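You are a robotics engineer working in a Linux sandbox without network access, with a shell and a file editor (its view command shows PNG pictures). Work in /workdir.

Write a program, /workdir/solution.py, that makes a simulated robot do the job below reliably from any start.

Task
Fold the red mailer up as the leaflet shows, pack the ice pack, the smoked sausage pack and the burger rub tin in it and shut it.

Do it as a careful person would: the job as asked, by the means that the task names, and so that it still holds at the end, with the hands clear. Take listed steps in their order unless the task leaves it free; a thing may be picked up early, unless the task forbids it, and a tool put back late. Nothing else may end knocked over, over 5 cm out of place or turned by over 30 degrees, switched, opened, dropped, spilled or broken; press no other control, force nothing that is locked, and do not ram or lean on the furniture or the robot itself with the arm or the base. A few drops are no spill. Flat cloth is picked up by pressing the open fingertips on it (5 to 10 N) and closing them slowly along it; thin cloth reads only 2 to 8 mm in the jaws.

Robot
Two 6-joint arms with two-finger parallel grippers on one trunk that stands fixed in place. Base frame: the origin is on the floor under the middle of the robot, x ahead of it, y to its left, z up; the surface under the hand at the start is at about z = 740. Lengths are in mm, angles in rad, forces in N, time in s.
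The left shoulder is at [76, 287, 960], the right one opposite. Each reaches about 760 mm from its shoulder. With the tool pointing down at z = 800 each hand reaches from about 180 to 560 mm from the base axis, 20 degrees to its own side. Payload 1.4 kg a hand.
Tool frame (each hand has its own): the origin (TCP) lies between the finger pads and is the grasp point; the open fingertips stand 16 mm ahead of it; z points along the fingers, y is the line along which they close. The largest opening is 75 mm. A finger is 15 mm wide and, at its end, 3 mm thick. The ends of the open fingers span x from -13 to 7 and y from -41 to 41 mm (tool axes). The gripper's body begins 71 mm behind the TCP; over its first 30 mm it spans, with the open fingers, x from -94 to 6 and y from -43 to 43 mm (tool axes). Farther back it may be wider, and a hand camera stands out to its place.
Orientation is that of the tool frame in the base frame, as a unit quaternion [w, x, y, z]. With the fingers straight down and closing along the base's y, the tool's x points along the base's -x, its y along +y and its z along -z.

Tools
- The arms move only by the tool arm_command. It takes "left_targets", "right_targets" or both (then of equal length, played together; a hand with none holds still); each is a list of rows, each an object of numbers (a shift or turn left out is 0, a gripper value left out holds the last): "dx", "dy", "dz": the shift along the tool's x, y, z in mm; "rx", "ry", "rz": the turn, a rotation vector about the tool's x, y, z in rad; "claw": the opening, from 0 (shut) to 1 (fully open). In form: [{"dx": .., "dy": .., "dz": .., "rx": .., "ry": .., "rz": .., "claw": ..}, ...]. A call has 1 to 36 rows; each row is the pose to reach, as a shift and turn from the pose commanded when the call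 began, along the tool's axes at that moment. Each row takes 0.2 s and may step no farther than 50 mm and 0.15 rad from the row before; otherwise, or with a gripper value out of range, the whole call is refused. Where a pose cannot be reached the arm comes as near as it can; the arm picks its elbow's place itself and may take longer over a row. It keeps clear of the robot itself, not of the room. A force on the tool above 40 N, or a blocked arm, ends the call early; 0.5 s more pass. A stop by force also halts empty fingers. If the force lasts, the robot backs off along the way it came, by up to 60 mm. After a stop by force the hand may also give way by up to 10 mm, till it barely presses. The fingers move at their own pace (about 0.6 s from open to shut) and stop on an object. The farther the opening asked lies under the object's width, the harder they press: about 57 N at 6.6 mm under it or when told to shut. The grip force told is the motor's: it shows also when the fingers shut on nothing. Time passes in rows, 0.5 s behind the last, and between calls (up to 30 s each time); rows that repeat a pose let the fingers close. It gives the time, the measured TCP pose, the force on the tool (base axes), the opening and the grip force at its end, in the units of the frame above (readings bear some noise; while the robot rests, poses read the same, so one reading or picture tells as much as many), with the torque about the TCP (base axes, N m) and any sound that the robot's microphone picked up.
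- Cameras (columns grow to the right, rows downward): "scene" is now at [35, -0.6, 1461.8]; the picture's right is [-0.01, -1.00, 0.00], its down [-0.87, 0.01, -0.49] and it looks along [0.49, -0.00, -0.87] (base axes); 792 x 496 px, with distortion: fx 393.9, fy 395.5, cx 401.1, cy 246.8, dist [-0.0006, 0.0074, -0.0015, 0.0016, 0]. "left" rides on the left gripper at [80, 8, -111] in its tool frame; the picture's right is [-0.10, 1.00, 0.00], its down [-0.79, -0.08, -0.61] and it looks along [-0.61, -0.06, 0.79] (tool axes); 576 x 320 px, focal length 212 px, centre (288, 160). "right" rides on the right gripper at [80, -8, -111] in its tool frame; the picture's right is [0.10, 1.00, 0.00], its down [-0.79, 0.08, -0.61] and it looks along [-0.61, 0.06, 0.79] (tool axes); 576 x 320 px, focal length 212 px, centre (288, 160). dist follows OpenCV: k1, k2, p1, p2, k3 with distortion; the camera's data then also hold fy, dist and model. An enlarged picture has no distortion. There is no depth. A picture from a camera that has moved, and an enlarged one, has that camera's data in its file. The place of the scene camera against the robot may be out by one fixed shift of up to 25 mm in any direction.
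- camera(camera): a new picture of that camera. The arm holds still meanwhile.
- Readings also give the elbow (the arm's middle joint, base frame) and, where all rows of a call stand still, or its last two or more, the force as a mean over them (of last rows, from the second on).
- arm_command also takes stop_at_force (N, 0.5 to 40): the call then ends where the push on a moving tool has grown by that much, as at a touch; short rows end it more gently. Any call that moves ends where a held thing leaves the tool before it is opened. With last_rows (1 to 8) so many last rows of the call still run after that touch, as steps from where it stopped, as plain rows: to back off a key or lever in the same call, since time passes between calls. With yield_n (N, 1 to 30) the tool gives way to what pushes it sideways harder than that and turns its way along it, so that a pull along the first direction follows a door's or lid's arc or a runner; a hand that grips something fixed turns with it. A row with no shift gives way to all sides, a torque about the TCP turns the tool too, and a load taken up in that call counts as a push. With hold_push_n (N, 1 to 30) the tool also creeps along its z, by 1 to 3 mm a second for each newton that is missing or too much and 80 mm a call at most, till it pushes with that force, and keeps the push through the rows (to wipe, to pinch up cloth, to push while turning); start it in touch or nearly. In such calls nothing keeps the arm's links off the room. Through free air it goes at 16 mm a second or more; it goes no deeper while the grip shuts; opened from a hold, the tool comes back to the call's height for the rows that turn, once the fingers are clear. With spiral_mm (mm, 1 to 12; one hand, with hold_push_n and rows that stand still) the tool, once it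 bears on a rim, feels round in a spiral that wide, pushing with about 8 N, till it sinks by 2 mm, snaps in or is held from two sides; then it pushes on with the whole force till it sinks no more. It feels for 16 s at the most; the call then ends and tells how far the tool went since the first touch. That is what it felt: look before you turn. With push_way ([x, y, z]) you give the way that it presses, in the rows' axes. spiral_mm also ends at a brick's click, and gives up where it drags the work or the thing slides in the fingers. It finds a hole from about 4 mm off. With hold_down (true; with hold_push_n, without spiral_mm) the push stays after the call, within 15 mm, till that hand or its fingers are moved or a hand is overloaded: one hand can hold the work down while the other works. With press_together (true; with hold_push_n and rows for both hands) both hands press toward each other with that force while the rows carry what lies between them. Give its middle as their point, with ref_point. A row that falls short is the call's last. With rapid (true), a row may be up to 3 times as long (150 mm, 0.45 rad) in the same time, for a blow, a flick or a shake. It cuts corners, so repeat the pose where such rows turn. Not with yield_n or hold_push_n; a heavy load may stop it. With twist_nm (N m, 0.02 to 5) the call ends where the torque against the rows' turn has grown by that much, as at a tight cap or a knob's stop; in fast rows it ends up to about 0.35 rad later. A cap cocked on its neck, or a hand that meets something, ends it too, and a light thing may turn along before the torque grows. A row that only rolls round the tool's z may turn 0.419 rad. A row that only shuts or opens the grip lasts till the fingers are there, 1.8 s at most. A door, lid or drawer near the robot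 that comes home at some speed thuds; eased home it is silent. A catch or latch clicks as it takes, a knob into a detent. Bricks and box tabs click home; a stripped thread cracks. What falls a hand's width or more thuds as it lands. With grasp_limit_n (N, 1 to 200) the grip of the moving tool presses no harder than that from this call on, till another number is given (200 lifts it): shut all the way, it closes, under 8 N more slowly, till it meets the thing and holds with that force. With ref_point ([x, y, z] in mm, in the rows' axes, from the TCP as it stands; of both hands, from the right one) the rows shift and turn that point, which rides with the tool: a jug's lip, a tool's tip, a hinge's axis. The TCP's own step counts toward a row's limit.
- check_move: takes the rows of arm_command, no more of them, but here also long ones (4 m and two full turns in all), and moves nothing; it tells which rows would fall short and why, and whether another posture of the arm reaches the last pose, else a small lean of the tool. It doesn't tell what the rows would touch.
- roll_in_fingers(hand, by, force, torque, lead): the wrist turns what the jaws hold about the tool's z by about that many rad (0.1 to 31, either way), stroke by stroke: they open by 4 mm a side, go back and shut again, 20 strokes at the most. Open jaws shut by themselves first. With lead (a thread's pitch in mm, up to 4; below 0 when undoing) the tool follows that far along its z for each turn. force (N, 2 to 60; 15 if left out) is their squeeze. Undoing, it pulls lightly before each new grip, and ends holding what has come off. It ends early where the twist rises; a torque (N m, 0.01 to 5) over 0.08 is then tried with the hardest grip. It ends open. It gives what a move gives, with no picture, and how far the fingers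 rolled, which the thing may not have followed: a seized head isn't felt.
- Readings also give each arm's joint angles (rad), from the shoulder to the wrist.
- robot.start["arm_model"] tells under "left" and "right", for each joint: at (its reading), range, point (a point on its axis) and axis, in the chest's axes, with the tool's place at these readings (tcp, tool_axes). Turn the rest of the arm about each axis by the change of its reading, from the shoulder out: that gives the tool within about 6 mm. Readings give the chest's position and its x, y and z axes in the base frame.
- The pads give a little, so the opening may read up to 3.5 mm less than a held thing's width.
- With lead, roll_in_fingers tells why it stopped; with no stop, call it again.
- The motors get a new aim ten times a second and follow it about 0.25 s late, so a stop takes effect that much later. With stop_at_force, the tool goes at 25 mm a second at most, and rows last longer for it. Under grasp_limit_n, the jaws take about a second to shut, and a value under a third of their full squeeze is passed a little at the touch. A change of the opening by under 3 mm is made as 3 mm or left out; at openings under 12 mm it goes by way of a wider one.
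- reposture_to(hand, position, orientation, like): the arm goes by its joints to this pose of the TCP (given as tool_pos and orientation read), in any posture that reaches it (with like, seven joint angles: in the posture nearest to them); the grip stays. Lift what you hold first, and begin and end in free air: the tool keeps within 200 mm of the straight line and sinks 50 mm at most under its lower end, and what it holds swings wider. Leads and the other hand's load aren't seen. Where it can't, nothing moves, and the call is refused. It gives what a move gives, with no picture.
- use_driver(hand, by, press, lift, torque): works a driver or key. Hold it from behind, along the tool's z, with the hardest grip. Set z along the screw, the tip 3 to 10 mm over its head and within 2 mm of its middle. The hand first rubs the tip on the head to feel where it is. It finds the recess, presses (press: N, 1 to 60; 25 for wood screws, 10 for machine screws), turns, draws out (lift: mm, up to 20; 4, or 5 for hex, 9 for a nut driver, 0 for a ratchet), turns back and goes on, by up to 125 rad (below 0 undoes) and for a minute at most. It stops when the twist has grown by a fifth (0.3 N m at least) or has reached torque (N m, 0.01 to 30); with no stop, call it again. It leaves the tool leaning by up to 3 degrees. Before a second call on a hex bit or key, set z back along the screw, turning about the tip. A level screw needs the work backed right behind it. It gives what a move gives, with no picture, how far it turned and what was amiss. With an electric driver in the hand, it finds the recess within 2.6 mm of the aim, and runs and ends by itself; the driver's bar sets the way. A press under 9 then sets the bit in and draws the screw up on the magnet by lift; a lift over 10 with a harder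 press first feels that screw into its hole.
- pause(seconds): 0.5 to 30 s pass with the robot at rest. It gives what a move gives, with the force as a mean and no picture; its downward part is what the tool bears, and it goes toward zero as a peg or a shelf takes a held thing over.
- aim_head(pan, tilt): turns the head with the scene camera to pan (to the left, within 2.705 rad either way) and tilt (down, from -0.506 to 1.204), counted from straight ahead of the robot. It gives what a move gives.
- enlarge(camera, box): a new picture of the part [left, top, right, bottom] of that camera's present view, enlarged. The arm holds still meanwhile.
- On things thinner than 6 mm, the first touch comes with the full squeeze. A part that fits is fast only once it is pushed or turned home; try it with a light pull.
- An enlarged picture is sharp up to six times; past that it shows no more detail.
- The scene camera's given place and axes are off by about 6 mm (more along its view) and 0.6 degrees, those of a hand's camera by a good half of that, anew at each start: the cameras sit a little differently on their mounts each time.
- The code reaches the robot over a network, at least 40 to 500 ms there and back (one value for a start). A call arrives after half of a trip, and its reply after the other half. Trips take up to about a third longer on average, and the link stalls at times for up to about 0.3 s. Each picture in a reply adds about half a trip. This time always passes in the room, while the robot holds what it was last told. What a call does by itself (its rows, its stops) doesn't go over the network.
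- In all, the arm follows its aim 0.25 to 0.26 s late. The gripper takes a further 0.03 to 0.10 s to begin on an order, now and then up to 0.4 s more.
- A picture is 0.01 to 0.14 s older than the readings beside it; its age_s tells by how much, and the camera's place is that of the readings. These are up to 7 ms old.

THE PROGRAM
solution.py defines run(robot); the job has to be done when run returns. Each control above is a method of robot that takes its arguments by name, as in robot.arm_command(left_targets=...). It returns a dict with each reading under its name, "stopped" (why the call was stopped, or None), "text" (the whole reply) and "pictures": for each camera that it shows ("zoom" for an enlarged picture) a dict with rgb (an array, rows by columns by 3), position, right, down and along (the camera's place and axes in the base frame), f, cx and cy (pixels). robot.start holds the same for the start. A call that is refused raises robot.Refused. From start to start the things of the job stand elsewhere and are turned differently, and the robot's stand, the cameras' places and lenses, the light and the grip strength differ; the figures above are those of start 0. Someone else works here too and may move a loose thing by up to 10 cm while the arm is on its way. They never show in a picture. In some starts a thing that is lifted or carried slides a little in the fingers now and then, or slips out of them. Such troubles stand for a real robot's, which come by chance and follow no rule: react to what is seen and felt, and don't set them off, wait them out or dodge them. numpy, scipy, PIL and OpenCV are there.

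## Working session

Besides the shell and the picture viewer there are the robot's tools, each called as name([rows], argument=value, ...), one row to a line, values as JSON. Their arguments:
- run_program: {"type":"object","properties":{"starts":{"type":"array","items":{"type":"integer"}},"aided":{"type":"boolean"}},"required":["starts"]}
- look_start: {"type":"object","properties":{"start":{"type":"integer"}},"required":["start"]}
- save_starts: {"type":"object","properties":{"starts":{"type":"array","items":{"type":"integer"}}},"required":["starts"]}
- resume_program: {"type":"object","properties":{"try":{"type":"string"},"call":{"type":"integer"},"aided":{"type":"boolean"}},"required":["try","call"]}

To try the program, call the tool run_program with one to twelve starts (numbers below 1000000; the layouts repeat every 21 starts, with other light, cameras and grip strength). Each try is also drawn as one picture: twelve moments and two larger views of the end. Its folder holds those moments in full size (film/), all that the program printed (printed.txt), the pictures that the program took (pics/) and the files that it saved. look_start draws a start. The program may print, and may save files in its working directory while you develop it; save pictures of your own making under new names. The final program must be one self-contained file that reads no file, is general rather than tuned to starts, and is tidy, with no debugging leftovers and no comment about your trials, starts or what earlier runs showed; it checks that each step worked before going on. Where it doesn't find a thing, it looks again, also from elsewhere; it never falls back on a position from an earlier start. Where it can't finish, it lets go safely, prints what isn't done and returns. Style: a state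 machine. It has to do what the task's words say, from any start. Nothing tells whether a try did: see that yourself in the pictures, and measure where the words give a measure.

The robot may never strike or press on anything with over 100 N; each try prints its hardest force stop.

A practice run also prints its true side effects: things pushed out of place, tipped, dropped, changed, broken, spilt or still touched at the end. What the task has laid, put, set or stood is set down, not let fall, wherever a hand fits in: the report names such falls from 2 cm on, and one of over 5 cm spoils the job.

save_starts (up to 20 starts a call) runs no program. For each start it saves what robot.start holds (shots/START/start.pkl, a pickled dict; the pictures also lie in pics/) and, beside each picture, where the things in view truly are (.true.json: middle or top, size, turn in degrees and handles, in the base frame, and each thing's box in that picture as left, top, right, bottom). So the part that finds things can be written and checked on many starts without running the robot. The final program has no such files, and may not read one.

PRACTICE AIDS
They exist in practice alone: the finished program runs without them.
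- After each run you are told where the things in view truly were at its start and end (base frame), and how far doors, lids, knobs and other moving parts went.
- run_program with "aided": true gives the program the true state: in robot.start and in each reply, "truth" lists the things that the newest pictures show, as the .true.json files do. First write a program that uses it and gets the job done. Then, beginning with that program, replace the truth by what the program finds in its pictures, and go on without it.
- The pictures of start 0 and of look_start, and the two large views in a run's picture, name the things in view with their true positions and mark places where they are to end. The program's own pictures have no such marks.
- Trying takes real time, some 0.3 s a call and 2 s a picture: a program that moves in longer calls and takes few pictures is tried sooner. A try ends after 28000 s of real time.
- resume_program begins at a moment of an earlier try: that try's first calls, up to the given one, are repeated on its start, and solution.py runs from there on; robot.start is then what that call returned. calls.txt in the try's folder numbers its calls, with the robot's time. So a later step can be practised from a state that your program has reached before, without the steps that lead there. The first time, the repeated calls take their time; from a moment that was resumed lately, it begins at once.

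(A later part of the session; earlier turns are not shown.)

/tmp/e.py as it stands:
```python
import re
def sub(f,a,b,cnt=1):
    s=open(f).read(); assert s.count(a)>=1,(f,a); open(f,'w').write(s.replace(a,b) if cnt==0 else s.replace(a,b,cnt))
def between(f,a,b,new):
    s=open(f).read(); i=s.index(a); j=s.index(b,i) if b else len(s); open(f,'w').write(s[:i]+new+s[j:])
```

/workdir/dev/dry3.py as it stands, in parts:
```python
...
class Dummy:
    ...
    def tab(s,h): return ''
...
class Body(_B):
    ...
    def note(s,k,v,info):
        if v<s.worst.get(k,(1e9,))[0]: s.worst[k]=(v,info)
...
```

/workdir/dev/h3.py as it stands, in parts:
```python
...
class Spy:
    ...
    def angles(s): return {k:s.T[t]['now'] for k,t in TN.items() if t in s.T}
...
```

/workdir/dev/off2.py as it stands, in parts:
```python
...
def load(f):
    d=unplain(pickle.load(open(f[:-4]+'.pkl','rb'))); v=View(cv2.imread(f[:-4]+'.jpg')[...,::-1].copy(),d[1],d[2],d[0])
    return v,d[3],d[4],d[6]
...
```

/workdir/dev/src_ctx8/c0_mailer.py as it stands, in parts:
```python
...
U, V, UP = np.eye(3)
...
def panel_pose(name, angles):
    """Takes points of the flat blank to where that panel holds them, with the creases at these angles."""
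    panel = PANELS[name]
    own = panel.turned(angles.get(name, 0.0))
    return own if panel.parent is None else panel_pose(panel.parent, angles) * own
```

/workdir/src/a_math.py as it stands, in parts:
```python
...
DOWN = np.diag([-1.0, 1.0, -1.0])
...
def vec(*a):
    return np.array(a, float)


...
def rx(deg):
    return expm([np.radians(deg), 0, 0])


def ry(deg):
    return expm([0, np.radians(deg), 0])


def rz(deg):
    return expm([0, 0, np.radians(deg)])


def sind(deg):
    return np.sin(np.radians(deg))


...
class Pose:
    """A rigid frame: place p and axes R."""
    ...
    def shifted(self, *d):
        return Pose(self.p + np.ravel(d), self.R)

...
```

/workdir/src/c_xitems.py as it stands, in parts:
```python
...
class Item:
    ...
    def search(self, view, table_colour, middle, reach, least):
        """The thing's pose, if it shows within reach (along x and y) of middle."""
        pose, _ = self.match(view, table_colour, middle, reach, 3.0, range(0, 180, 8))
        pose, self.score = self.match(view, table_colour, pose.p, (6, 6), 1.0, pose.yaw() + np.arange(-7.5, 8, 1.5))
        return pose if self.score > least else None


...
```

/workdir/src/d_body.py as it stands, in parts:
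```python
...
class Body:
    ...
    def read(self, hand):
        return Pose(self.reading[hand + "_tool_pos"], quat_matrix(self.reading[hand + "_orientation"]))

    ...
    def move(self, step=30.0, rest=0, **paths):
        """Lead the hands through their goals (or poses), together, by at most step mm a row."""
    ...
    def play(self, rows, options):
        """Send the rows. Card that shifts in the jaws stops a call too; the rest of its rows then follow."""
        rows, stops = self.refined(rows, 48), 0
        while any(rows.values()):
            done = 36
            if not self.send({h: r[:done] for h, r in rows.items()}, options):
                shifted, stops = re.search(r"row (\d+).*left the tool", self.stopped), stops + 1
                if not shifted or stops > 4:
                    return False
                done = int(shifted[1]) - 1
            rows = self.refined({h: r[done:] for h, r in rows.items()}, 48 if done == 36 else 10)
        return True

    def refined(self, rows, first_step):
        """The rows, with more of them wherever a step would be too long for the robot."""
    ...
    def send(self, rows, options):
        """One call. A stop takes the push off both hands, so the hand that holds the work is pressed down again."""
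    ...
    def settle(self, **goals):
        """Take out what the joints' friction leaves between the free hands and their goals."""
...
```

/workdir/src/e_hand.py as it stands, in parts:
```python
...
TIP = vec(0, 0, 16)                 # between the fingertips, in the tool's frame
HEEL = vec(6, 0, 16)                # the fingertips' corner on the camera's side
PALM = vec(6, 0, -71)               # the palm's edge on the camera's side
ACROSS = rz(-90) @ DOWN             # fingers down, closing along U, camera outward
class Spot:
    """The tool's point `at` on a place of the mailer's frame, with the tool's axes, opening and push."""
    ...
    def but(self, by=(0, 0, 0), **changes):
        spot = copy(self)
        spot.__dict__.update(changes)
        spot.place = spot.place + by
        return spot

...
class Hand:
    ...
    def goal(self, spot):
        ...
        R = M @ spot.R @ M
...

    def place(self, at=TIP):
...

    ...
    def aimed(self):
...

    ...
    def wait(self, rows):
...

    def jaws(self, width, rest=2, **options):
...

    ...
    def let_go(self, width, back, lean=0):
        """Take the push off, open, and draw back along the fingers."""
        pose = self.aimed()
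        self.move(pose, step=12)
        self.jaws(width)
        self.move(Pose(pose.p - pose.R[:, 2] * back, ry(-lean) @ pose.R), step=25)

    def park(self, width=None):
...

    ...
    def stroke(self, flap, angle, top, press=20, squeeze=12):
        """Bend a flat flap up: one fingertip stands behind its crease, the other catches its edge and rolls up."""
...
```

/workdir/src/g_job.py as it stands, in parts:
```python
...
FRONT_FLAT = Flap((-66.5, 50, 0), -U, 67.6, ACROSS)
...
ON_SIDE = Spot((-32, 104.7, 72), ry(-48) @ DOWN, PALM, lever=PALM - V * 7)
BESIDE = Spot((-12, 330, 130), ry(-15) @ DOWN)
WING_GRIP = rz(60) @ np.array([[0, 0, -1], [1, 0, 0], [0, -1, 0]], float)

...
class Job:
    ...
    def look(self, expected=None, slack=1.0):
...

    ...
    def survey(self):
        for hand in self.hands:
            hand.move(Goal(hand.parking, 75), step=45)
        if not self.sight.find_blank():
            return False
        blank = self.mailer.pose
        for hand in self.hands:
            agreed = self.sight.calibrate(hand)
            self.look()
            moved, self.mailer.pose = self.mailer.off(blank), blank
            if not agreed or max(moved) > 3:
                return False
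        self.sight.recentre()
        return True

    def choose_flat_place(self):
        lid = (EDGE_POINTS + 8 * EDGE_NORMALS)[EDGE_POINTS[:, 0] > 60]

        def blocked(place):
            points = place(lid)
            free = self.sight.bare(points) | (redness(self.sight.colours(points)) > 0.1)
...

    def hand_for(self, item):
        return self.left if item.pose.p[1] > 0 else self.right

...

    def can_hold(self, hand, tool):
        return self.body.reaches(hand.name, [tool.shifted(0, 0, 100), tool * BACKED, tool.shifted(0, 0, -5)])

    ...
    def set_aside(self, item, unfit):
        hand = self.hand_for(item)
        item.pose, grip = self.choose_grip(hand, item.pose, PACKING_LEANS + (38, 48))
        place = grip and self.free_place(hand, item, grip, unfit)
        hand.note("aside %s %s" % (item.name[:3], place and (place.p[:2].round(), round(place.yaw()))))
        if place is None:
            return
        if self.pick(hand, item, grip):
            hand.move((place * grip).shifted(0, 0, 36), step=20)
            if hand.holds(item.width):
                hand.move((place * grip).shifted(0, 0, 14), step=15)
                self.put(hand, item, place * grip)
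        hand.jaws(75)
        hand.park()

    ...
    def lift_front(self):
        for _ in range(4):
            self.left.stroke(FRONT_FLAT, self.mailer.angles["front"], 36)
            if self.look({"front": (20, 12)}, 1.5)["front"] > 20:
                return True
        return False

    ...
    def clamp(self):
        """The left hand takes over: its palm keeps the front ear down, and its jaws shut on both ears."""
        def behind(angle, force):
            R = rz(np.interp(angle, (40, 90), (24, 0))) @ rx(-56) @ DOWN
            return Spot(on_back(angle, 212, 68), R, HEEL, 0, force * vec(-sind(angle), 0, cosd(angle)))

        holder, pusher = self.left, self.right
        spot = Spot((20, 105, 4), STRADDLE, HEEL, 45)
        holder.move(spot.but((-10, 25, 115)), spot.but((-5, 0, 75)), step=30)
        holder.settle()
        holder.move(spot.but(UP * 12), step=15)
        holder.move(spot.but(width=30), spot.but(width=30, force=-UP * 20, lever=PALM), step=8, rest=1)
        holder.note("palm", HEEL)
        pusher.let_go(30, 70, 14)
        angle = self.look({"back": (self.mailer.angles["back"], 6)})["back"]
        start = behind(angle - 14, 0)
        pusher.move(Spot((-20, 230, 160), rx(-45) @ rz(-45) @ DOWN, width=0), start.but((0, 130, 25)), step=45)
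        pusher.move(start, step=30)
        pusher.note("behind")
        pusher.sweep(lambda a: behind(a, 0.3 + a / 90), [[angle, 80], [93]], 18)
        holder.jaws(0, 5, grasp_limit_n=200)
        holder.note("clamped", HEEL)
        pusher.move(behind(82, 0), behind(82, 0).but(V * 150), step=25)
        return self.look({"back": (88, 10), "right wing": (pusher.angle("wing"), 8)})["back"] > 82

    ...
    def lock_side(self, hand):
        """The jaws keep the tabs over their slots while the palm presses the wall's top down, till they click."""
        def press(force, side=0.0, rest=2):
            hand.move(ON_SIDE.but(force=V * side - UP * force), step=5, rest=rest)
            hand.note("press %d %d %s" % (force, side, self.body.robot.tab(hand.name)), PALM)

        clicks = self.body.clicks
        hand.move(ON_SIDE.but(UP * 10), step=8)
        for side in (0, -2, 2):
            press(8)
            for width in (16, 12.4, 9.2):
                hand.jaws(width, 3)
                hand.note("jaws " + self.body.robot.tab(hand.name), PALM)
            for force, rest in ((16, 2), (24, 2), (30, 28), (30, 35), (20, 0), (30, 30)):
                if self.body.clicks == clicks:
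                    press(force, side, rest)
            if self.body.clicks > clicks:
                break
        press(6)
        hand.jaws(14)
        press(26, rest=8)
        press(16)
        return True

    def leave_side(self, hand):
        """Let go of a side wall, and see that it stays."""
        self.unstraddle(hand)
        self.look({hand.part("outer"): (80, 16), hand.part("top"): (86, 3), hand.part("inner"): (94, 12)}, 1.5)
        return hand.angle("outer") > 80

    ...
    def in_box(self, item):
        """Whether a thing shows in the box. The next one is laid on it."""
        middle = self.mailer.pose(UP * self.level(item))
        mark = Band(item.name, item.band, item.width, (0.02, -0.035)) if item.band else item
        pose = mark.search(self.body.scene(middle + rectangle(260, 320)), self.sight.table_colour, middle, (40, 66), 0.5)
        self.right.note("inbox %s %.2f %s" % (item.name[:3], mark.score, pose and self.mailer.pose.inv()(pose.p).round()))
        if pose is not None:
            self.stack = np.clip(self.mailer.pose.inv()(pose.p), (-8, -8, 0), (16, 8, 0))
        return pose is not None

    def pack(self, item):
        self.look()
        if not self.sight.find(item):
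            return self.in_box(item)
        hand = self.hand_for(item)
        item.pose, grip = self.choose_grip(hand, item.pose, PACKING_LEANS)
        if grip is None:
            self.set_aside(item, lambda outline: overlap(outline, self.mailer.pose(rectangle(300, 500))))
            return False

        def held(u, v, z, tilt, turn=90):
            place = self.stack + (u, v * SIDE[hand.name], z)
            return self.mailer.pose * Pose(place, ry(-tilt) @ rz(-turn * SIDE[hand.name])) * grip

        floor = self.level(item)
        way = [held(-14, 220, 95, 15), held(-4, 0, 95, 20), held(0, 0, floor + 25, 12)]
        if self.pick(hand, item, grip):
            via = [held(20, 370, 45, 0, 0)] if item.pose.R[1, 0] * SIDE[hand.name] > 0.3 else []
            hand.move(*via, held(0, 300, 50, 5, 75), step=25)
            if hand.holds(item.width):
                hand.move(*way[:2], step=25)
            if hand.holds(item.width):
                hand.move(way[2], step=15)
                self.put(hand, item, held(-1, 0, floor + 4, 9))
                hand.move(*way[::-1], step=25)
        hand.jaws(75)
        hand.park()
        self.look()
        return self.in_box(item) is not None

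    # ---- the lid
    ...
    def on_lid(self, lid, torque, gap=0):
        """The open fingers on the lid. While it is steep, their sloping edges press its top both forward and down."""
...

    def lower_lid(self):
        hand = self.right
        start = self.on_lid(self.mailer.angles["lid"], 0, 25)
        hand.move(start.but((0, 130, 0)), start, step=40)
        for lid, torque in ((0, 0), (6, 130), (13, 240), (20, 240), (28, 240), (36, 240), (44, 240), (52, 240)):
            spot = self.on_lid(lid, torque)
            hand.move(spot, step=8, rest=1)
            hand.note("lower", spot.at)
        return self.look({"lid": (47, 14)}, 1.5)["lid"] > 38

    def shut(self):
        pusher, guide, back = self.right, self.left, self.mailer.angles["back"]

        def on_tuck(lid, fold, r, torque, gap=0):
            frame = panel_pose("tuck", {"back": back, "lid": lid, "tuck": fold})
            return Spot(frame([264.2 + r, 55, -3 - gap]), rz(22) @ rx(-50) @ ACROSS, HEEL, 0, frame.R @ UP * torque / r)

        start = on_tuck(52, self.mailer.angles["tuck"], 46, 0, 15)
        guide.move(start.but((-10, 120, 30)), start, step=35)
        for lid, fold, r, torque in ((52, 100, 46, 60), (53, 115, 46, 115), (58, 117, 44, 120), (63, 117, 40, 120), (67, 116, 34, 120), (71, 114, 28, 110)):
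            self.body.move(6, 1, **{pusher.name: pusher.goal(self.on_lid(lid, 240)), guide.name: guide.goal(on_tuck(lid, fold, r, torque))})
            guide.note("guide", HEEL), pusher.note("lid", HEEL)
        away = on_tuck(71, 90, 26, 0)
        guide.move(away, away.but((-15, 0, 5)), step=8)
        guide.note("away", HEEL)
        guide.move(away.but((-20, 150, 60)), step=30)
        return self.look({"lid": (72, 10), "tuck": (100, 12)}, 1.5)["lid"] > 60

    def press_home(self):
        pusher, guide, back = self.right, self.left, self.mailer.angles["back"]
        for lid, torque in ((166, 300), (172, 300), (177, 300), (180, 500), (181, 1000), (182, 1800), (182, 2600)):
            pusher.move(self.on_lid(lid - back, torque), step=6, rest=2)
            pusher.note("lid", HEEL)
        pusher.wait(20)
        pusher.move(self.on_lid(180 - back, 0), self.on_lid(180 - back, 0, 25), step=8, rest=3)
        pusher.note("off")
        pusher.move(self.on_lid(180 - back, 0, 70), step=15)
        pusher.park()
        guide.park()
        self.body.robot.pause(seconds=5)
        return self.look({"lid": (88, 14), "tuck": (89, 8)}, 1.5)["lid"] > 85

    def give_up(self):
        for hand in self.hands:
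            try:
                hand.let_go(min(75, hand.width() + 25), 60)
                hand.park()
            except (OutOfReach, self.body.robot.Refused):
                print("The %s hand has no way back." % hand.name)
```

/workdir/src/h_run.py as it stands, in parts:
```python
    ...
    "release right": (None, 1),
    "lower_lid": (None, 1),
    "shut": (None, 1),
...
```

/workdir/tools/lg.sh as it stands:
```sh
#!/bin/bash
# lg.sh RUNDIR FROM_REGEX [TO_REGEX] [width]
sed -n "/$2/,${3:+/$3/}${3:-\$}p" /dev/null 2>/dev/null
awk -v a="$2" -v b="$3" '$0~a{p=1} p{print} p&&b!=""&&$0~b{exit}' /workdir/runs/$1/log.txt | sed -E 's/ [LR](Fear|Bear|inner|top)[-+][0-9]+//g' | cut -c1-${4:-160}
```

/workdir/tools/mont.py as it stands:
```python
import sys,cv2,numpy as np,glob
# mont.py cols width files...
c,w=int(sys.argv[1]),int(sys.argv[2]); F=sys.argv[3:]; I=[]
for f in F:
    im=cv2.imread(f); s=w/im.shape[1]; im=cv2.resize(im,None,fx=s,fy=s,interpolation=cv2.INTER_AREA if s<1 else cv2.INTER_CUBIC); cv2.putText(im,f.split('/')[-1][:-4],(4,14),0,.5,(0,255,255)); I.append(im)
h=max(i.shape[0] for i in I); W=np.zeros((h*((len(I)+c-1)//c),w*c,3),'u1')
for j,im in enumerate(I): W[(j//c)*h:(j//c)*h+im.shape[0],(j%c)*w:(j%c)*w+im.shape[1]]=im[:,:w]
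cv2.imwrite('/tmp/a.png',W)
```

```bash
cd /workdir; grep -H -E "picked|placed| over " runs/063*/log.txt | sed -e 's/runs.063_start//' -e 's/.log.txt//' | awk '/ over /{ if ($0~/@/ || $4<0.8 || $0~/[0-9][0-9]\./ && $0 !~ /over [01]\.[0-9]+ \[ ?-?[0-9]\. +-?[0-9]\.\]/) print; next} /picked/{ if ($0~/w0\// || $0~/@/) print; next} {if ($0 !~ /t(0|1|7|8|9|10|11)$/) print}' | cut -c1-150; echo; for d in runs/063_start*; do awk -v d=${d#runs/063_} '/^==/{ if(n) printf "%s:%s%s(%d) ", d,$2,($3=="left"||$3=="right")?substr($3,1,1):"",n; n=0} /STOP|TEXT.*reach/{n++}' $d/log.txt; echo; done | sed -E 's/ start[0-9]+:/ /g'; grep -h -E "STOP.*(force|block)|TEXT.*reach" runs/063_start{0,1,2,4,6,7,8,10,18}/log.txt | cut -c1-140; python3 tools/mont.py 4 330 $(for s in 0 4 6 7 8 10 18; do ls runs/063_start$s/*_bur.jpg | tail -1; done)
```

```text
1:746 r picked at -23,393,19 err 19,3,12 F 0,-0,5 w0/22 | bur@411,-374,9,-41 t0
10:712 r picked at 1,367,8 err 0,1,1 F 0,0,1 w55/16 | ice@435,-364,9,169 t0
6:126 r over 0.69 [ 35. -48.] at 156,262,70 err 1,-0,4 F 1,-1,0 w75/0 | bur@496,-278,9,98 t0
6:129 r over 0.72 [ 27. -33.] at 115,305,64 err 1,-1,-1 F 3,-0,-0 w75/0 | bur@471,-304,9,98 t0

start0:lock_sider(4) roll_sidel(1) lock_sidel(1) 
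start1:lock_sider(4) roll_sidel(1) 
start10:roll_sider(1) lock_sider(4) roll_sidel(2) lock_sidel(2) 
start18:lock_sider(3) roll_sidel(2) 
start2:lock_sider(3) roll_sidel(2) 
start3:lift_front(1) lift_front(1) lift_front(1) 
start4:lock_sider(3) roll_sidel(2) lock_sidel(2) 
start6:roll_sider(1) lock_sider(4) roll_sidel(2) lock_sidel(2) 
start7:lock_sider(12) roll_sidel(1) lock_sidel(1) 
start8:clamp(1) lock_sider(2) roll_sidel(1) lock_sidel(3) 
  TEXT 637 left hand out of reach, approached as far as the arm can: row 1 (row 1: the arm can't take that pose from this posture; short by 
  STOP 487  32 (right hand): the arm was blocked; the commanded pose is now the measured one
  STOP 502  30 (right hand): the arm was blocked; the commanded pose is now the measured one
  STOP 508  36 (right hand): the arm was blocked; the commanded pose is now the measured one
  STOP 516  32 (right hand): the arm was blocked; the commanded pose is now the measured one
  STOP 531  30 (right hand): the arm was blocked; the commanded pose is now the measured one
  STOP 407  1 (left hand): the force on the tool passed its limit at 40 N (the readings are from after the stop); the commanded pose is now 
```

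View /tmp/a.png

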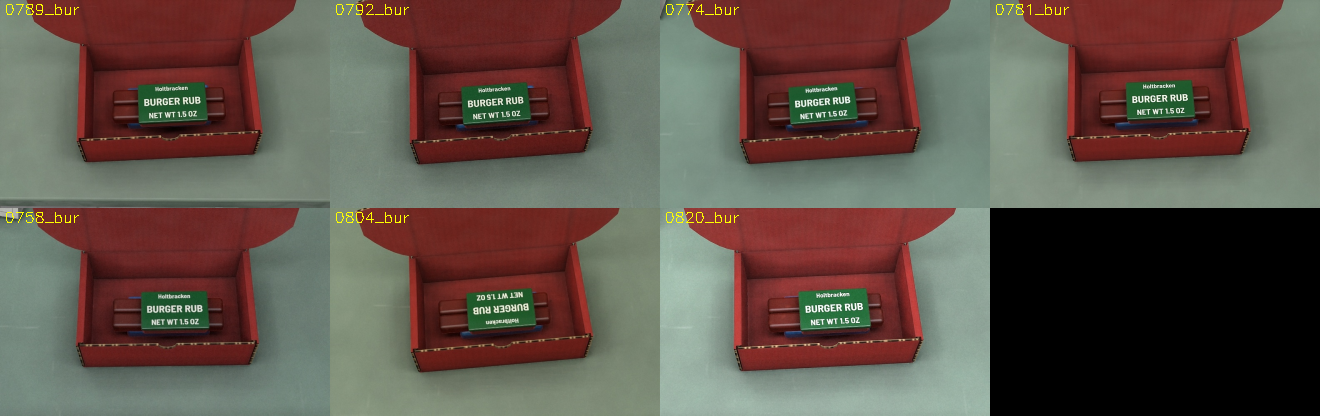

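```bash
cd /workdir; tools/lg.sh 063_start7 "== roll_side right" "== hold_side" 125; tools/lg.sh 063_start8 "== centre" "== clamp" 125;  tools/lg.sh 063_start18 "== raise_back" "== lift_side right" 125 | head -12; grep -B3 -A3 "TEXT 637" runs/063_start2/log.txt | cut -c1-140; grep -h "palm" runs/063*/log.txt | cut -c1-110
```

```text
== roll_side right ok call 432 t521 cpu0
  STOP 434  2 (right hand): LEFT
442 r press 8 0 o90.4 t28.8 i132.9 tab 83.0,9.4 at -26,101,82 err 6,-4,10 F -1,1,9 w21/3 | Rtop=29 Rinner=133
  STOP 443  4 (right hand): LEFT
  STOP 449  6 (right hand): LEFT
455 r jaws o90.4 t44.4 i125.8 tab 91.5,5.8 at -25,102,79 err 7,-3,7 F -1,1,11 w16/2 | Rtop=44 Rinner=126 @387,0,3,3 t1
  STOP 456  4 (right hand): LEFT
462 r jaws o90.4 t53.6 i122.4 tab 97.8,4.2 at -26,102,79 err 6,-2,7 F -0,1,8 w12/3 | Rtop=54 Rinner=122
  STOP 463  3 (right hand): LEFT
469 r jaws o90.4 t58.7 i120.2 tab 101.0,3.5 at -24,105,79 err 8,0,7 F -0,-2,9 w9/4 | Rtop=59 Rinner=120
  STOP 471  1 (right hand): LEFT
  STOP 472 stopped (right hand): LEFT
477 r press 16 0 o90.4 t60.3 i119.2 tab 101.6,3.4 at -26,105,77 err 6,1,5 F -0,-1,14 w9/2 | @389,0,3,2 t1
479 r press 24 0 o90.2 t63.7 i116.1 tab 101.8,3.0 at -29,106,73 err 3,1,1 F 2,-2,20 w9/2 | Rtop=64 Rinner=116
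481 r press 30 0 o90.0 t69.0 i111.0 tab 101.8,2.5 at -30,105,70 err 2,1,-2 F 3,-2,22 w9/2 | Rtop=69 Rinner=111 @387,0,2,2 t0
483 r press 30 0 o90.0 t69.4 i110.6 tab 101.7,2.4 at -30,106,70 err 2,1,-2 F 3,-3,24 w9/3 | 
485 r press 20 0 o90.0 t69.5 i110.5 tab 101.7,2.4 at -27,106,74 err 5,1,2 F 2,-1,17 w9/3 | 
  STOP 487  32 (right hand): the arm was blocked; the commanded pose is now the measured one
491 r press 30 0 o90.1 t67.1 i112.9 tab 101.8,2.7 at -21,104,80 err 1,1,1 F 0,1,1 w9/3 | Rtop=67 Rinner=113 @390,0,2,2 t1
493 r press 8 0 o90.1 t66.9 i113.0 tab 101.7,2.7 at -23,102,78 err 9,-2,6 F 2,0,7 w9/4 | 
494 r jaws o89.6 t65.4 i106.5 tab 92.2,3.7 at -23,101,78 err 9,-4,6 F 2,0,7 w17/0 | Rtop=65 Rinner=106
495 r jaws o90.2 t66.0 i110.0 tab 97.1,2.9 at -24,102,78 err 8,-3,6 F 2,-0,7 w13/1 | Rinner=110
496 r jaws o90.2 t66.5 i113.3 tab 101.6,2.7 at -24,103,78 err 8,-2,6 F 3,0,8 w10/2 | Rinner=113
498 r press 16 -2 o90.1 t67.1 i112.8 tab 101.7,2.7 at -25,102,76 err 7,-3,4 F 3,0,13 w9/2 | Rtop=67
500 r press 24 -2 o90.1 t67.9 i112.0 tab 101.7,2.6 at -28,103,73 err 4,-2,1 F 3,-1,19 w9/2 | 
  STOP 502  30 (right hand): the arm was blocked; the commanded pose is now the measured one
506 r press 30 -2 o90.1 t67.2 i112.6 tab 101.6,2.7 at -20,103,80 err 1,1,1 F -1,1,1 w10/2 | 
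  STOP 508  36 (right hand): the arm was blocked; the commanded pose is now the measured one
512 r press 30 -2 o90.1 t67.0 i112.7 tab 101.5,2.7 at -20,102,80 err 1,1,1 F -0,-0,0 w10/2 | @391,2,3,3 t1
514 r press 20 -2 o90.1 t67.3 i112.6 tab 101.7,2.7 at -24,102,75 err 8,-2,3 F 1,-1,15 w9/2 | 
  STOP 516  32 (right hand): the arm was blocked; the commanded pose is now the measured one
520 r press 30 -2 o90.1 t67.1 i112.6 tab 101.5,2.7 at -20,102,80 err 0,1,1 F -0,-0,1 w10/2 | LBear=89
522 r press 8 0 o90.1 t66.9 i113.0 tab 101.7,2.7 at -22,102,78 err 10,-2,6 F 3,-2,5 w9/2 | 
523 r jaws o89.7 t65.6 i107.7 tab 93.8,3.4 at -22,101,78 err 10,-3,6 F 3,-1,6 w16/0 | Rinner=108
524 r jaws o90.3 t66.1 i109.9 tab 97.0,2.9 at -22,102,78 err 10,-3,6 F 4,-2,6 w13/0 | Rinner=110
525 r jaws o90.3 t67.0 i112.9 tab 101.7,2.7 at -23,102,78 err 9,-3,6 F 2,-0,6 w10/3 | Rinner=113
527 r press 16 2 o90.3 t67.4 i112.5 tab 101.7,2.6 at -25,105,75 err 7,0,3 F 3,-3,11 w10/2 | 
529 r press 24 2 o90.2 t68.9 i111.1 tab 101.8,2.5 at -27,105,73 err 5,0,1 F 3,-3,16 w9/3 | Rtop=69 Rinner=111
  STOP 531  30 (right hand): the arm was blocked; the commanded pose is now the measured one
  TEXT 531 heard: click, click
535 r press 30 2 o89.7 t80.8 i99.5 tab 101.8,1.1 at -21,103,79 err 0,0,0 F 0,1,1 w10/3 | Rtop=81 Rinner=100
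537 r press 6 0 o89.7 t80.8 i99.5 tab 101.8,1.1 at -23,102,77 err 9,-2,5 F 2,1,6 w10/2 | 
540 r press 26 0 o89.7 t81.0 i99.2 tab 101.6,1.1 at -28,104,71 err 4,-1,-1 F 2,-2,20 w13/0 | @389,1,2,2 t1
542 r press 16 0 o89.7 t81.1 i99.2 tab 101.7,1.1 at -25,104,74 err 7,-1,2 F 2,-1,12 w13/0 | 
== lock_side right ok call 542 t678 cpu1
551 look d0.9,-0.2,-0.0 ag1.00 | 
== leave_side right ok call 551 t686 cpu0
561 r holds at -37,107,72 err -5,2,0 F -6,2,28 w13/5 | Rtop=90 Rinner=90 @387,1,1,2 t0
== hold_side right ok call 561 t696 cpu0
== centre ok call 384 t435 cpu0
392 l palm at 18,107,4 err -2,2,-0 F -1,2,21 w30/1 | LFear=100
398 look d1.1,0.3,0.5 tuck-4 Rwing+4 ag1.00 | front=92
402 r behind at 254,71,112 err 0,1,2 F 12,-0,-1 w0/42 | 
404 r sweep 80 lag -5.5 f 1.2 at 99,69,209 err -6,1,-1 F -8,-1,-2 w0/42 | back=81
406 r sweep 93 lag 0.1 f 0.5 at 57,68,211 err 0,0,-3 F 5,-1,0 w0/43 | back=91 lid=3
  STOP 407  1 (left hand): the force on the tool passed its limit at 40 N (the readings are from after the stop); the command
411 l clamped at 26,104,9 err 2,-2,2 F -1,0,2 w2/56 | front=80 back=85 LFear=96 LBear=95 @370,1,2,-5 t0
414 look d1.3,0.8,0.7 front+12 ag1.00 | lid=1
== clamp ok call 414 t466 cpu1
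== raise_back ok call 335 t376 cpu0
339 r sweep 90 lag -4.9 f 1.6 at 47,102,52 err -4,-5,2 F 2,1,-0 w0/42 | @380,11,2,3 t0
341 r sweep 159 lag -0.8 f 0.9 at 75,67,38 err 3,1,3 F 0,0,2 w0/43 | 
342 r ear at 78,72,38 err 3,1,3 F -0,1,-0 w0/42 | 
345 look d0.2,-0.2,-0.7  ag1.00 | 
== back_ear right FAILED call 345 t389 cpu0
349 r sweep 90 lag -1.9 f 1.6 at 53,105,50 err 0,-2,-1 F 5,2,-3 w0/42 | RBear=90
351 r sweep 159 lag -1.4 f 1.5 at 75,69,35 err 2,3,-1 F 0,2,4 w0/42 | back=43 RBear=156
352 r ear at 78,74,35 err 3,2,-1 F -0,1,2 w0/42 | 
355 look d0.0,0.5,0.1  ag1.00 | RBear=89
== back_ear right ok call 355 t401 cpu0
363 r shut at -11,180,3 err 1,1,1 F -1,2,9 w68/7 | 
396 l palm at 18,105,4 err -2,0,0 F -2,0,21 w30/4 | LFear=104
406 l palm at 19,106,4 err -1,1,0 F -0,0,20 w30/1 | front=92 LFear=102
356 l palm at 17,106,3 err -3,1,-1 F -0,0,18 w30/0 | LFear=100
454 l palm at 18,105,4 err -2,-0,0 F -1,2,21 w31/0 | LFear=99
361 l palm at 20,107,4 err -0,2,-0 F 1,0,20 w30/1 | LFear=98
382 l palm at 17,107,4 err -3,2,0 F -1,0,20 w31/1 | LFear=99
397 l palm at 18,105,2 err -2,-0,-2 F 1,-0,17 w29/0 | LFear=99
358 l palm at 15,105,2 err -5,-0,-2 F 2,-1,16 w31/0 | LFear=104
392 l palm at 18,107,4 err -2,2,-0 F -1,2,21 w30/1 | LFear=100
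```

```bash
cd /workdir; grep -B2 -A2 "TEXT 637 left" runs/063*/log.txt | cut -c1-220; for d in runs/063_start*; do echo -n "${d#runs/063_} "; awk '/ press (24|30|20|26) /{ split($7,a,"t"); for(i=1;i<=NF;i++) if($i=="F"){split($(i+1),f,",")}; for(i=1;i<=NF;i++) if($i=="at"){split($(i+1),p,",")}; printf "%s:%d(%d,u%d) ", $4,a[2],f[3],p[1]} /click/{printf "CLICK "} /== lock_side/{printf "| "}' $d/log.txt; echo; done
```

```text
runs/063_start6/log.txt-634 l press 30 0 o89.7 t80.1 i100.2 tab 101.8,1.2 at -40,106,68 err -8,2,-4 F -3,-2,28 w9/8 | Ltop=80 Linner=100
runs/063_start6/log.txt-636 l press 6 0 o89.8 t80.1 i100.2 tab 101.8,1.2 at -33,104,76 err -1,-0,4 F -4,-0,13 w9/7 | 
runs/063_start6/log.txt:  TEXT 637 left hand out of reach, approached as far as the arm can: row 1 (row 1: the arm can't take that pose from this posture; short by 0.0 mm and 0.105 rad)
runs/063_start6/log.txt-643 l press 26 0 o89.6 t90.7 i89.7 tab 101.8,-0.0 at -38,105,70 err -6,0,-2 F -1,-2,25 w14/0 | Ltop=91 Linner=90
runs/063_start6/log.txt-645 l press 16 0 o89.6 t90.7 i89.7 tab 101.8,-0.0 at -34,104,73 err -2,-1,1 F -1,-2,17 w14/0 | 
start0 24:67(25,u-34) 30:69(29,u-35) 30:69(29,u-35) 20:69(24,u-31) 30:69(30,u-35) 24:68(26,u-32) 30:68(31,u-34) 30:68(31,u-34) 20:68(23,u-30) 30:68(31,u-34) 24:74(23,u-30) CLICK 30:81(25,u-32) 26:89(22,u-30) | 24:68(27,u-39) CLICK 30:80(30,u-39) 26:91(26,u-38) | 
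start1 24:66(26,u-36) 30:68(32,u-36) 30:68(33,u-36) 20:69(28,u-32) 30:69(32,u-36) CLICK 24:81(24,u-32) 26:89(23,u-32) | 24:66(30,u-40) 30:77(33,u-40) CLICK 30:80(33,u-40) 26:90(28,u-39) | 
start10 24:58(26,u-35) 30:59(31,u-37) 30:59(31,u-37) 20:59(27,u-33) 30:59(31,u-36) 24:68(25,u-34) 30:70(29,u-36) 30:70(30,u-36) 20:70(25,u-33) 30:70(32,u-37) CLICK 24:82(24,u-30) 26:90(22,u-31) | 24:75(22,u-34) 30:75(27,u-36) 30:75(26,u-36) 20:75(23,u-32) 30:75(28,u-36) CLICK 26:89(24,u-34) | 
start18 24:58(27,u-32) 30:59(31,u-32) 30:59(33,u-32) 20:59(26,u-28) 30:59(30,u-32) 24:69(26,u-30) CLICK 30:83(28,u-32) 26:85(22,u-31) | CLICK 26:84(27,u-40) | 
start2 24:61(24,u-33) 30:67(30,u-33) 30:69(30,u-33) 20:69(23,u-31) 30:69(29,u-33) 24:68(24,u-30) CLICK 30:80(26,u-32) 26:81(22,u-31) | 24:75(27,u-40) CLICK 30:83(31,u-41) 26:91(29,u-40) | 
start3 
start4 24:59(26,u-34) 30:59(26,u-35) 30:59(29,u-35) 20:59(22,u-31) 30:60(28,u-35) 24:62(22,u-31) 30:66(25,u-33) 30:68(25,u-33) 20:69(19,u-29) 30:76(23,u-33) CLICK 26:88(20,u-32) | 24:68(28,u-37) 30:68(36,u-39) 30:68(37,u-39) 20:68(27,u-36) 30:68(34,u-39) 24:65(28,u-35) 30:74(32,u-37) 30:79(32,u-37) CLICK 20:80(26,u-32) 26:89(28,u-36) | 
start6 24:67(25,u-28) 30:75(26,u-29) 30:79(25,u-29) CLICK 20:80(18,u-27) 26:81(22,u-28) | 24:64(24,u-38) 30:75(28,u-40) CLICK 30:80(28,u-40) 26:90(25,u-38) | 
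start7 24:63(20,u-29) 30:69(22,u-30) 30:69(24,u-30) 20:69(17,u-27) 30:67(1,u-21) 24:67(19,u-28) 30:67(1,u-20) 30:67(0,u-20) 20:67(15,u-24) 30:67(1,u-20) 24:68(16,u-27) CLICK 30:80(1,u-21) 26:81(20,u-28) | 24:64(26,u-37) CLICK 30:81(26,u-39) 26:86(25,u-37) | 
start8 24:64(24,u-33) 30:70(27,u-34) 30:73(25,u-34) 20:75(23,u-31) CLICK 30:80(28,u-34) 26:88(23,u-33) | 24:70(26,u-34) CLICK 30:80(30,u-35) 26:86(23,u-34) | 
```

```bash
cd /workdir
cat > /tmp/e1.py <<'E'
exec(open('/tmp/e.py').read())
f='src/d_body.py'
between(f,"            done = 36\n","        return True\n\n    def refined",'''            done = min(36, max(map(len, rows.values())))
            whole = self.send({h: r[:done] for h, r in rows.items()}, options)
            if not whole:
                row, stops = re.search(r"row (\\d+)", self.stopped), stops + 1
                if "left the tool" not in self.stopped or stops > 4:
                    return False
                done = (int(row[1]) if row else done) - 1
            rows = self.refined({h: r[done:] for h, r in rows.items()}, 48 if whole else 10)
''')
f='src/g_job.py'
between(f,'''        """The jaws keep the tabs''',"    def leave_side(",'''        """The palm presses the wall's top down till its tabs click. The jaws bring the tabs over their slots,
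        and then give the top room to widen."""
        def press(force, side=0.0, rest=2):
            hand.move(ON_SIDE.but(force=V * side - UP * force), step=5, rest=rest)
            hand.note("press %d %d %s" % (force, side, self.body.robot.tab(hand.name)), PALM)

        clicks = self.body.clicks
        hand.move(ON_SIDE.but(UP * 10), step=8)
        press(8)
        hand.jaws(16, 3)
        hand.jaws(12.4, 3)
        for side in (0, -2, 2, 0, -3, 3, 0):
            hand.jaws(9.2, 3)
            press(20, side)
            press(30, side, 14)
            hand.jaws(13, 14)
            hand.note("open " + self.body.robot.tab(hand.name), PALM)
            if self.body.clicks > clicks:
                break
            press(10)
        return True

''')
sub(f,"""            self.left.stroke(FRONT_FLAT,""","""            self.hand_for(self.mailer).stroke(FRONT_FLAT,""")
sub(f,"""                return True
        return False

    def grip_front(self):
        hand = self.left
""","""                return True
        return False

    def grip_front(self):
        hand = self.left
        self.right.park()
""")
sub(f,"""        for _ in range(4):
            self.hand_for(self.mailer).stroke(""","""        hand = self.hand_for(self.mailer)
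        self.other(hand).park()
        for _ in range(4):
            hand.stroke(""")
between(f,"    def hand_for(","    def can_hold(",'''    def hand_for(self, thing):
        return self.left if thing.pose.p[1] > 0 else self.right

    def other(self, hand):
        return self.left if hand is self.right else self.right

    def choose_grip(self, hand, pose, leans, twists=(0,)):
        """A thing's frame, turned so that the hand's camera is on its -x side, and the tool's pose in that frame."""
        if pose.R[:, 0] @ (pose.p - self.body.arm[hand.name].base) < 0:
            pose = pose * Pose(np.zeros(3), rz(180))
        for twist, lean, turn in product(twists, leans, (0, 180)):
            R, frame = rz(twist) @ ry(-lean) @ DOWN, pose * Pose(np.zeros(3), rz(turn))
            grip = Pose(vec(0, 0, 4 + 6 * sind(abs(lean))) - R @ TIP, R)
            if self.can_hold(hand, frame * grip):
                return frame, grip
        return pose, None

''')
sub(f,"PACKING_LEANS + (38, 48))","PACKING_LEANS + (38, 48, 0, -20), (0, 18, -18))")
sub(f,"        return self.in_box(item) is not None\n","        return self.in_box(item)\n")
sub(f,"(40, 66), 0.5)","(40, 66), 0.45)")
sub(f,"""        holder.jaws(0, 5, grasp_limit_n=200)
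        holder.note("clamped\"""","""        holder.jaws(0, 6, grasp_limit_n=30)
        holder.note("clamped\"""")
sub('src/e_hand.py',"""        pose = self.aimed()
        high = pose""","""        pose = self.aimed()
        if width is None and np.linalg.norm(pose.p - self.parking.p) < 20:
            return
        high = pose""")
between(f,"    def lower_lid(self):","    def give_up(",'''    def lower_lid(self):
        """The right hand leads the lid down to half way, while the left keeps the box from sliding."""
        hand, lid = self.right, self.mailer.angles["lid"]
        stop = Spot((-69, 5, 30), GUIDING, HEEL, 0)
        self.left.move(stop.but((-35, 170, 70)), stop.but((-22, 0, 5)), step=40)
        self.left.settle()
        self.left.move(stop.but(force=U * 0.3), step=10)
        self.left.note("stop", HEEL)
        start = self.on_lid(lid, 0, 25)
        hand.move(start.but((0, 130, 0)), start, step=40)
        hand.move(self.on_lid(lid, 0), step=8)
        for angle in (6, 13, 20, 28, 36, 44, 54):
            if angle > min(lid, 50):
                spot = self.on_lid(angle, np.clip(20 * (angle - lid), 60, 240))
                hand.move(spot, step=8, rest=1)
                hand.note("lower", spot.at)
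        return self.look({"lid": (50, 6)})["lid"] > 40

    def shut(self):
        """The left hand bends the tuck in behind the front wall, as the lid comes down."""
        pusher, guide, back = self.right, self.left, self.mailer.angles["back"]

        def on_tuck(lid, fold, r, torque, gap=0):
            frame = panel_pose("tuck", {"back": back, "lid": lid, "tuck": fold})
            return Spot(frame([264.2 + r, 55, -3 - gap]), GUIDING, HEEL, 0, frame.R @ UP * torque / r)

        start = on_tuck(52, self.mailer.angles["tuck"], 46, 0, 15)
        guide.move(Spot((-110, 40, 40), GUIDING, HEEL), start.but((-18, 0, -10)), start, step=30)
        for lid, *tuck in ((54, 100, 46, 60), (54, 115, 46, 115), (58, 117, 44, 120), (63, 117, 40, 120),
                           (67, 116, 34, 120), (71, 114, 28, 110)):
            self.body.move(6, 1, right=pusher.goal(self.on_lid(lid, 240)), left=guide.goal(on_tuck(lid, *tuck)))
            guide.note("guide", HEEL), pusher.note("lid", HEEL)
        away = on_tuck(71, 90, 26, 0)
        guide.move(away, away.but((-15, 0, 5)), step=8)
        guide.note("away", HEEL)
        guide.move(away.but((-20, 150, 60)), step=30)
        return self.look({"lid": (71, 6), "tuck": (102, 10)}, 1.5)["lid"] > 60

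    def press_home(self):
        """Press the lid down, hard only if nothing is in its way, and see that it stays."""
        hand, back = self.right, self.mailer.angles["back"]
        for slope, torque in ((166, 300), (172, 300), (177, 300), (180, 500), (181, 1000), (182, 1800), (182, 2600)):
            if torque > 500 and hand.place(HEEL)[2] > 80:
                break
            hand.move(self.on_lid(slope - back, torque), step=6, rest=2)
            hand.note("lid", HEEL)
        hand.wait(20)
        return self.leave_lid() > 84

    def leave_lid(self):
        """Take the hands off the lid. Gives its angle."""
        pose = self.right.aimed()
        self.right.move(pose, pose.shifted(0, 0, 25), step=8, rest=3)
        self.right.move(pose.shifted(10, 0, 75), step=15)
        self.left.move(self.left.aimed().shifted(-15, 60, 0))
        for hand in self.hands:
            hand.park()
        self.body.robot.pause(seconds=5)
        return self.look({"lid": (55, 30), "tuck": (85, 12)}, 2)["lid"]

''')
sub(f,"WING_GRIP =","GUIDING = rz(22) @ rx(-50) @ ACROSS\nWING_GRIP =")
sub(f,'''        return self.look({"lid": (50, 6)})["lid"] > 40''','''        return self.look({"lid": (50, 6)})["lid"] > 40 or self.leave_lid() > 84''')
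sub(f,'''"tuck": (102, 10)}, 1.5)["lid"] > 60''','''"tuck": (102, 10)}, 1.5)["lid"] > 60 or self.leave_lid() > 84''')
f='src/h_run.py'
between(f,'    "lower_lid"','}','''    "lower_lid": (None, 4),
    "shut": ("lower_lid", 3),
    "press_home": ("lower_lid", 3),
''')
E
python3 /tmp/e1.py; WATCH=tuck,wing,front python3 dev/dry3.py "386 0 0,376 -10 -5,396 10 5" "release right" end 2>&1 | cut -c1-250;  python3 dev/dry3.py "369 -86 3,369 -25 -8,369 45 9" lift_front crease_back 2>&1 | cut -c1-200
```

```text
box 386 0 0 cal None
   lower_lid : l stop front=-25(lfin+)!!
   lower_lid : r lower tuck=-19(rfin+)!!
   lower_lid : r lower arms=35(plateA/cam) tuck=-29(rfin+)!!
   lower_lid : r lower arms=34(plateA/cam) tuck=-30(rfin+)!!
   lower_lid : r lower arms=35(plateA/cam) tuck=-30(rfin+)!!
   lower_lid : r lower arms=29(plateA/fing+)!! tuck=-22(rfin+)!!
   lower_lid : r lower arms=20(plateA/fing+)!! tuck=-10(rfin+)!!
   lower_lid : r lower arms=14(plateA/fing+)!! tuck=-8(rfin+)!!
   shut : l guide tuck=-30(lfin+)!!
   shut : l guide tuck=-30(lfin+)!!
   shut : l guide tuck=-30(lfin-)!!
   shut : l guide tuck=-30(lfin-)!!
   shut : l guide tuck=-30(lfin+)!!
   shut : l guide tuck=-30(lfin+)!!
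   shut : l away tuck=-30(lfin+)!!
   shut : look tuck=-1(ltip+)!!
  rows 242 calls 39
box 376 -10 -5 cal None
   lower_lid : l stop front=-25(lfin+)!!
   lower_lid : r lower tuck=-19(rfin+)!!
   lower_lid : r lower tuck=-29(rfin+)!!
   lower_lid : r lower arms=35(plateA/cam) tuck=-30(rfin+)!!
   lower_lid : r lower arms=35(plateA/cam) tuck=-30(rfin+)!!
   lower_lid : r lower arms=30(plateA/fing+) tuck=-22(rfin+)!!
   lower_lid : r lower arms=20(plateA/fing+)!! tuck=-10(rfin+)!!
   lower_lid : r lower arms=15(plateA/fing+)!! tuck=-8(rfin+)!!
   shut : l guide tuck=-30(lfin+)!!
   shut : l guide tuck=-30(lfin+)!!
   shut : l guide tuck=-30(lfin-)!!
   shut : l guide tuck=-30(lfin-)!!
   shut : l guide tuck=-30(lfin+)!!
   shut : l guide tuck=-30(lfin+)!!
   shut : l away tuck=-30(lfin+)!!
   shut : look tuck=-1(ltip+)!!
   press_home : look joint=6(l6)
  rows 241 calls 39
box 396 10 5 cal None
   lower_lid : l stop front=-25(lfin+)!!
   lower_lid : r lower tuck=-19(rfin+)!!
   lower_lid : r lower arms=35(plateA/cam) tuck=-29(rfin+)!!
   lower_lid : r lower arms=34(plateA/cam) tuck=-30(rfin+)!!
   lower_lid : r lower arms=35(plateA/cam) tuck=-30(rfin+)!!
   lower_lid : r lower arms=29(plateA/fing+)!! tuck=-22(rfin+)!!
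   lower_lid : r lower arms=19(plateA/fing+)!! tuck=-10(rfin+)!!
   lower_lid : r lower arms=14(plateA/fing+)!! tuck=-8(rfin+)!!
   shut : l guide arms=35(plateA/fing+) tuck=-30(lfin+)!!
   shut : l guide tuck=-30(lfin+)!!
   shut : l guide tuck=-30(lfin-)!!
   shut : l guide tuck=-30(lfin-)!!
   shut : l guide tuck=-30(lfin+)!!
   shut : l guide tuck=-30(lfin+)!!
   shut : l away tuck=-30(lfin+)!!
   shut : look tuck=-1(ltip+)!!
  rows 243 calls 39
box 369 -86 3 cal None
   lift_front : look table=13(rknuckle)!!
  rows 167 calls 17
box 369 -25 -8 cal None
   lift_front : look table=13(rknuckle)!!
  rows 160 calls 17
box 369 45 9 cal None
   lift_front : look table=13(lknuckle)!!
   grip_front : l jam body=15(lplateB)
  rows 136 calls 16
```

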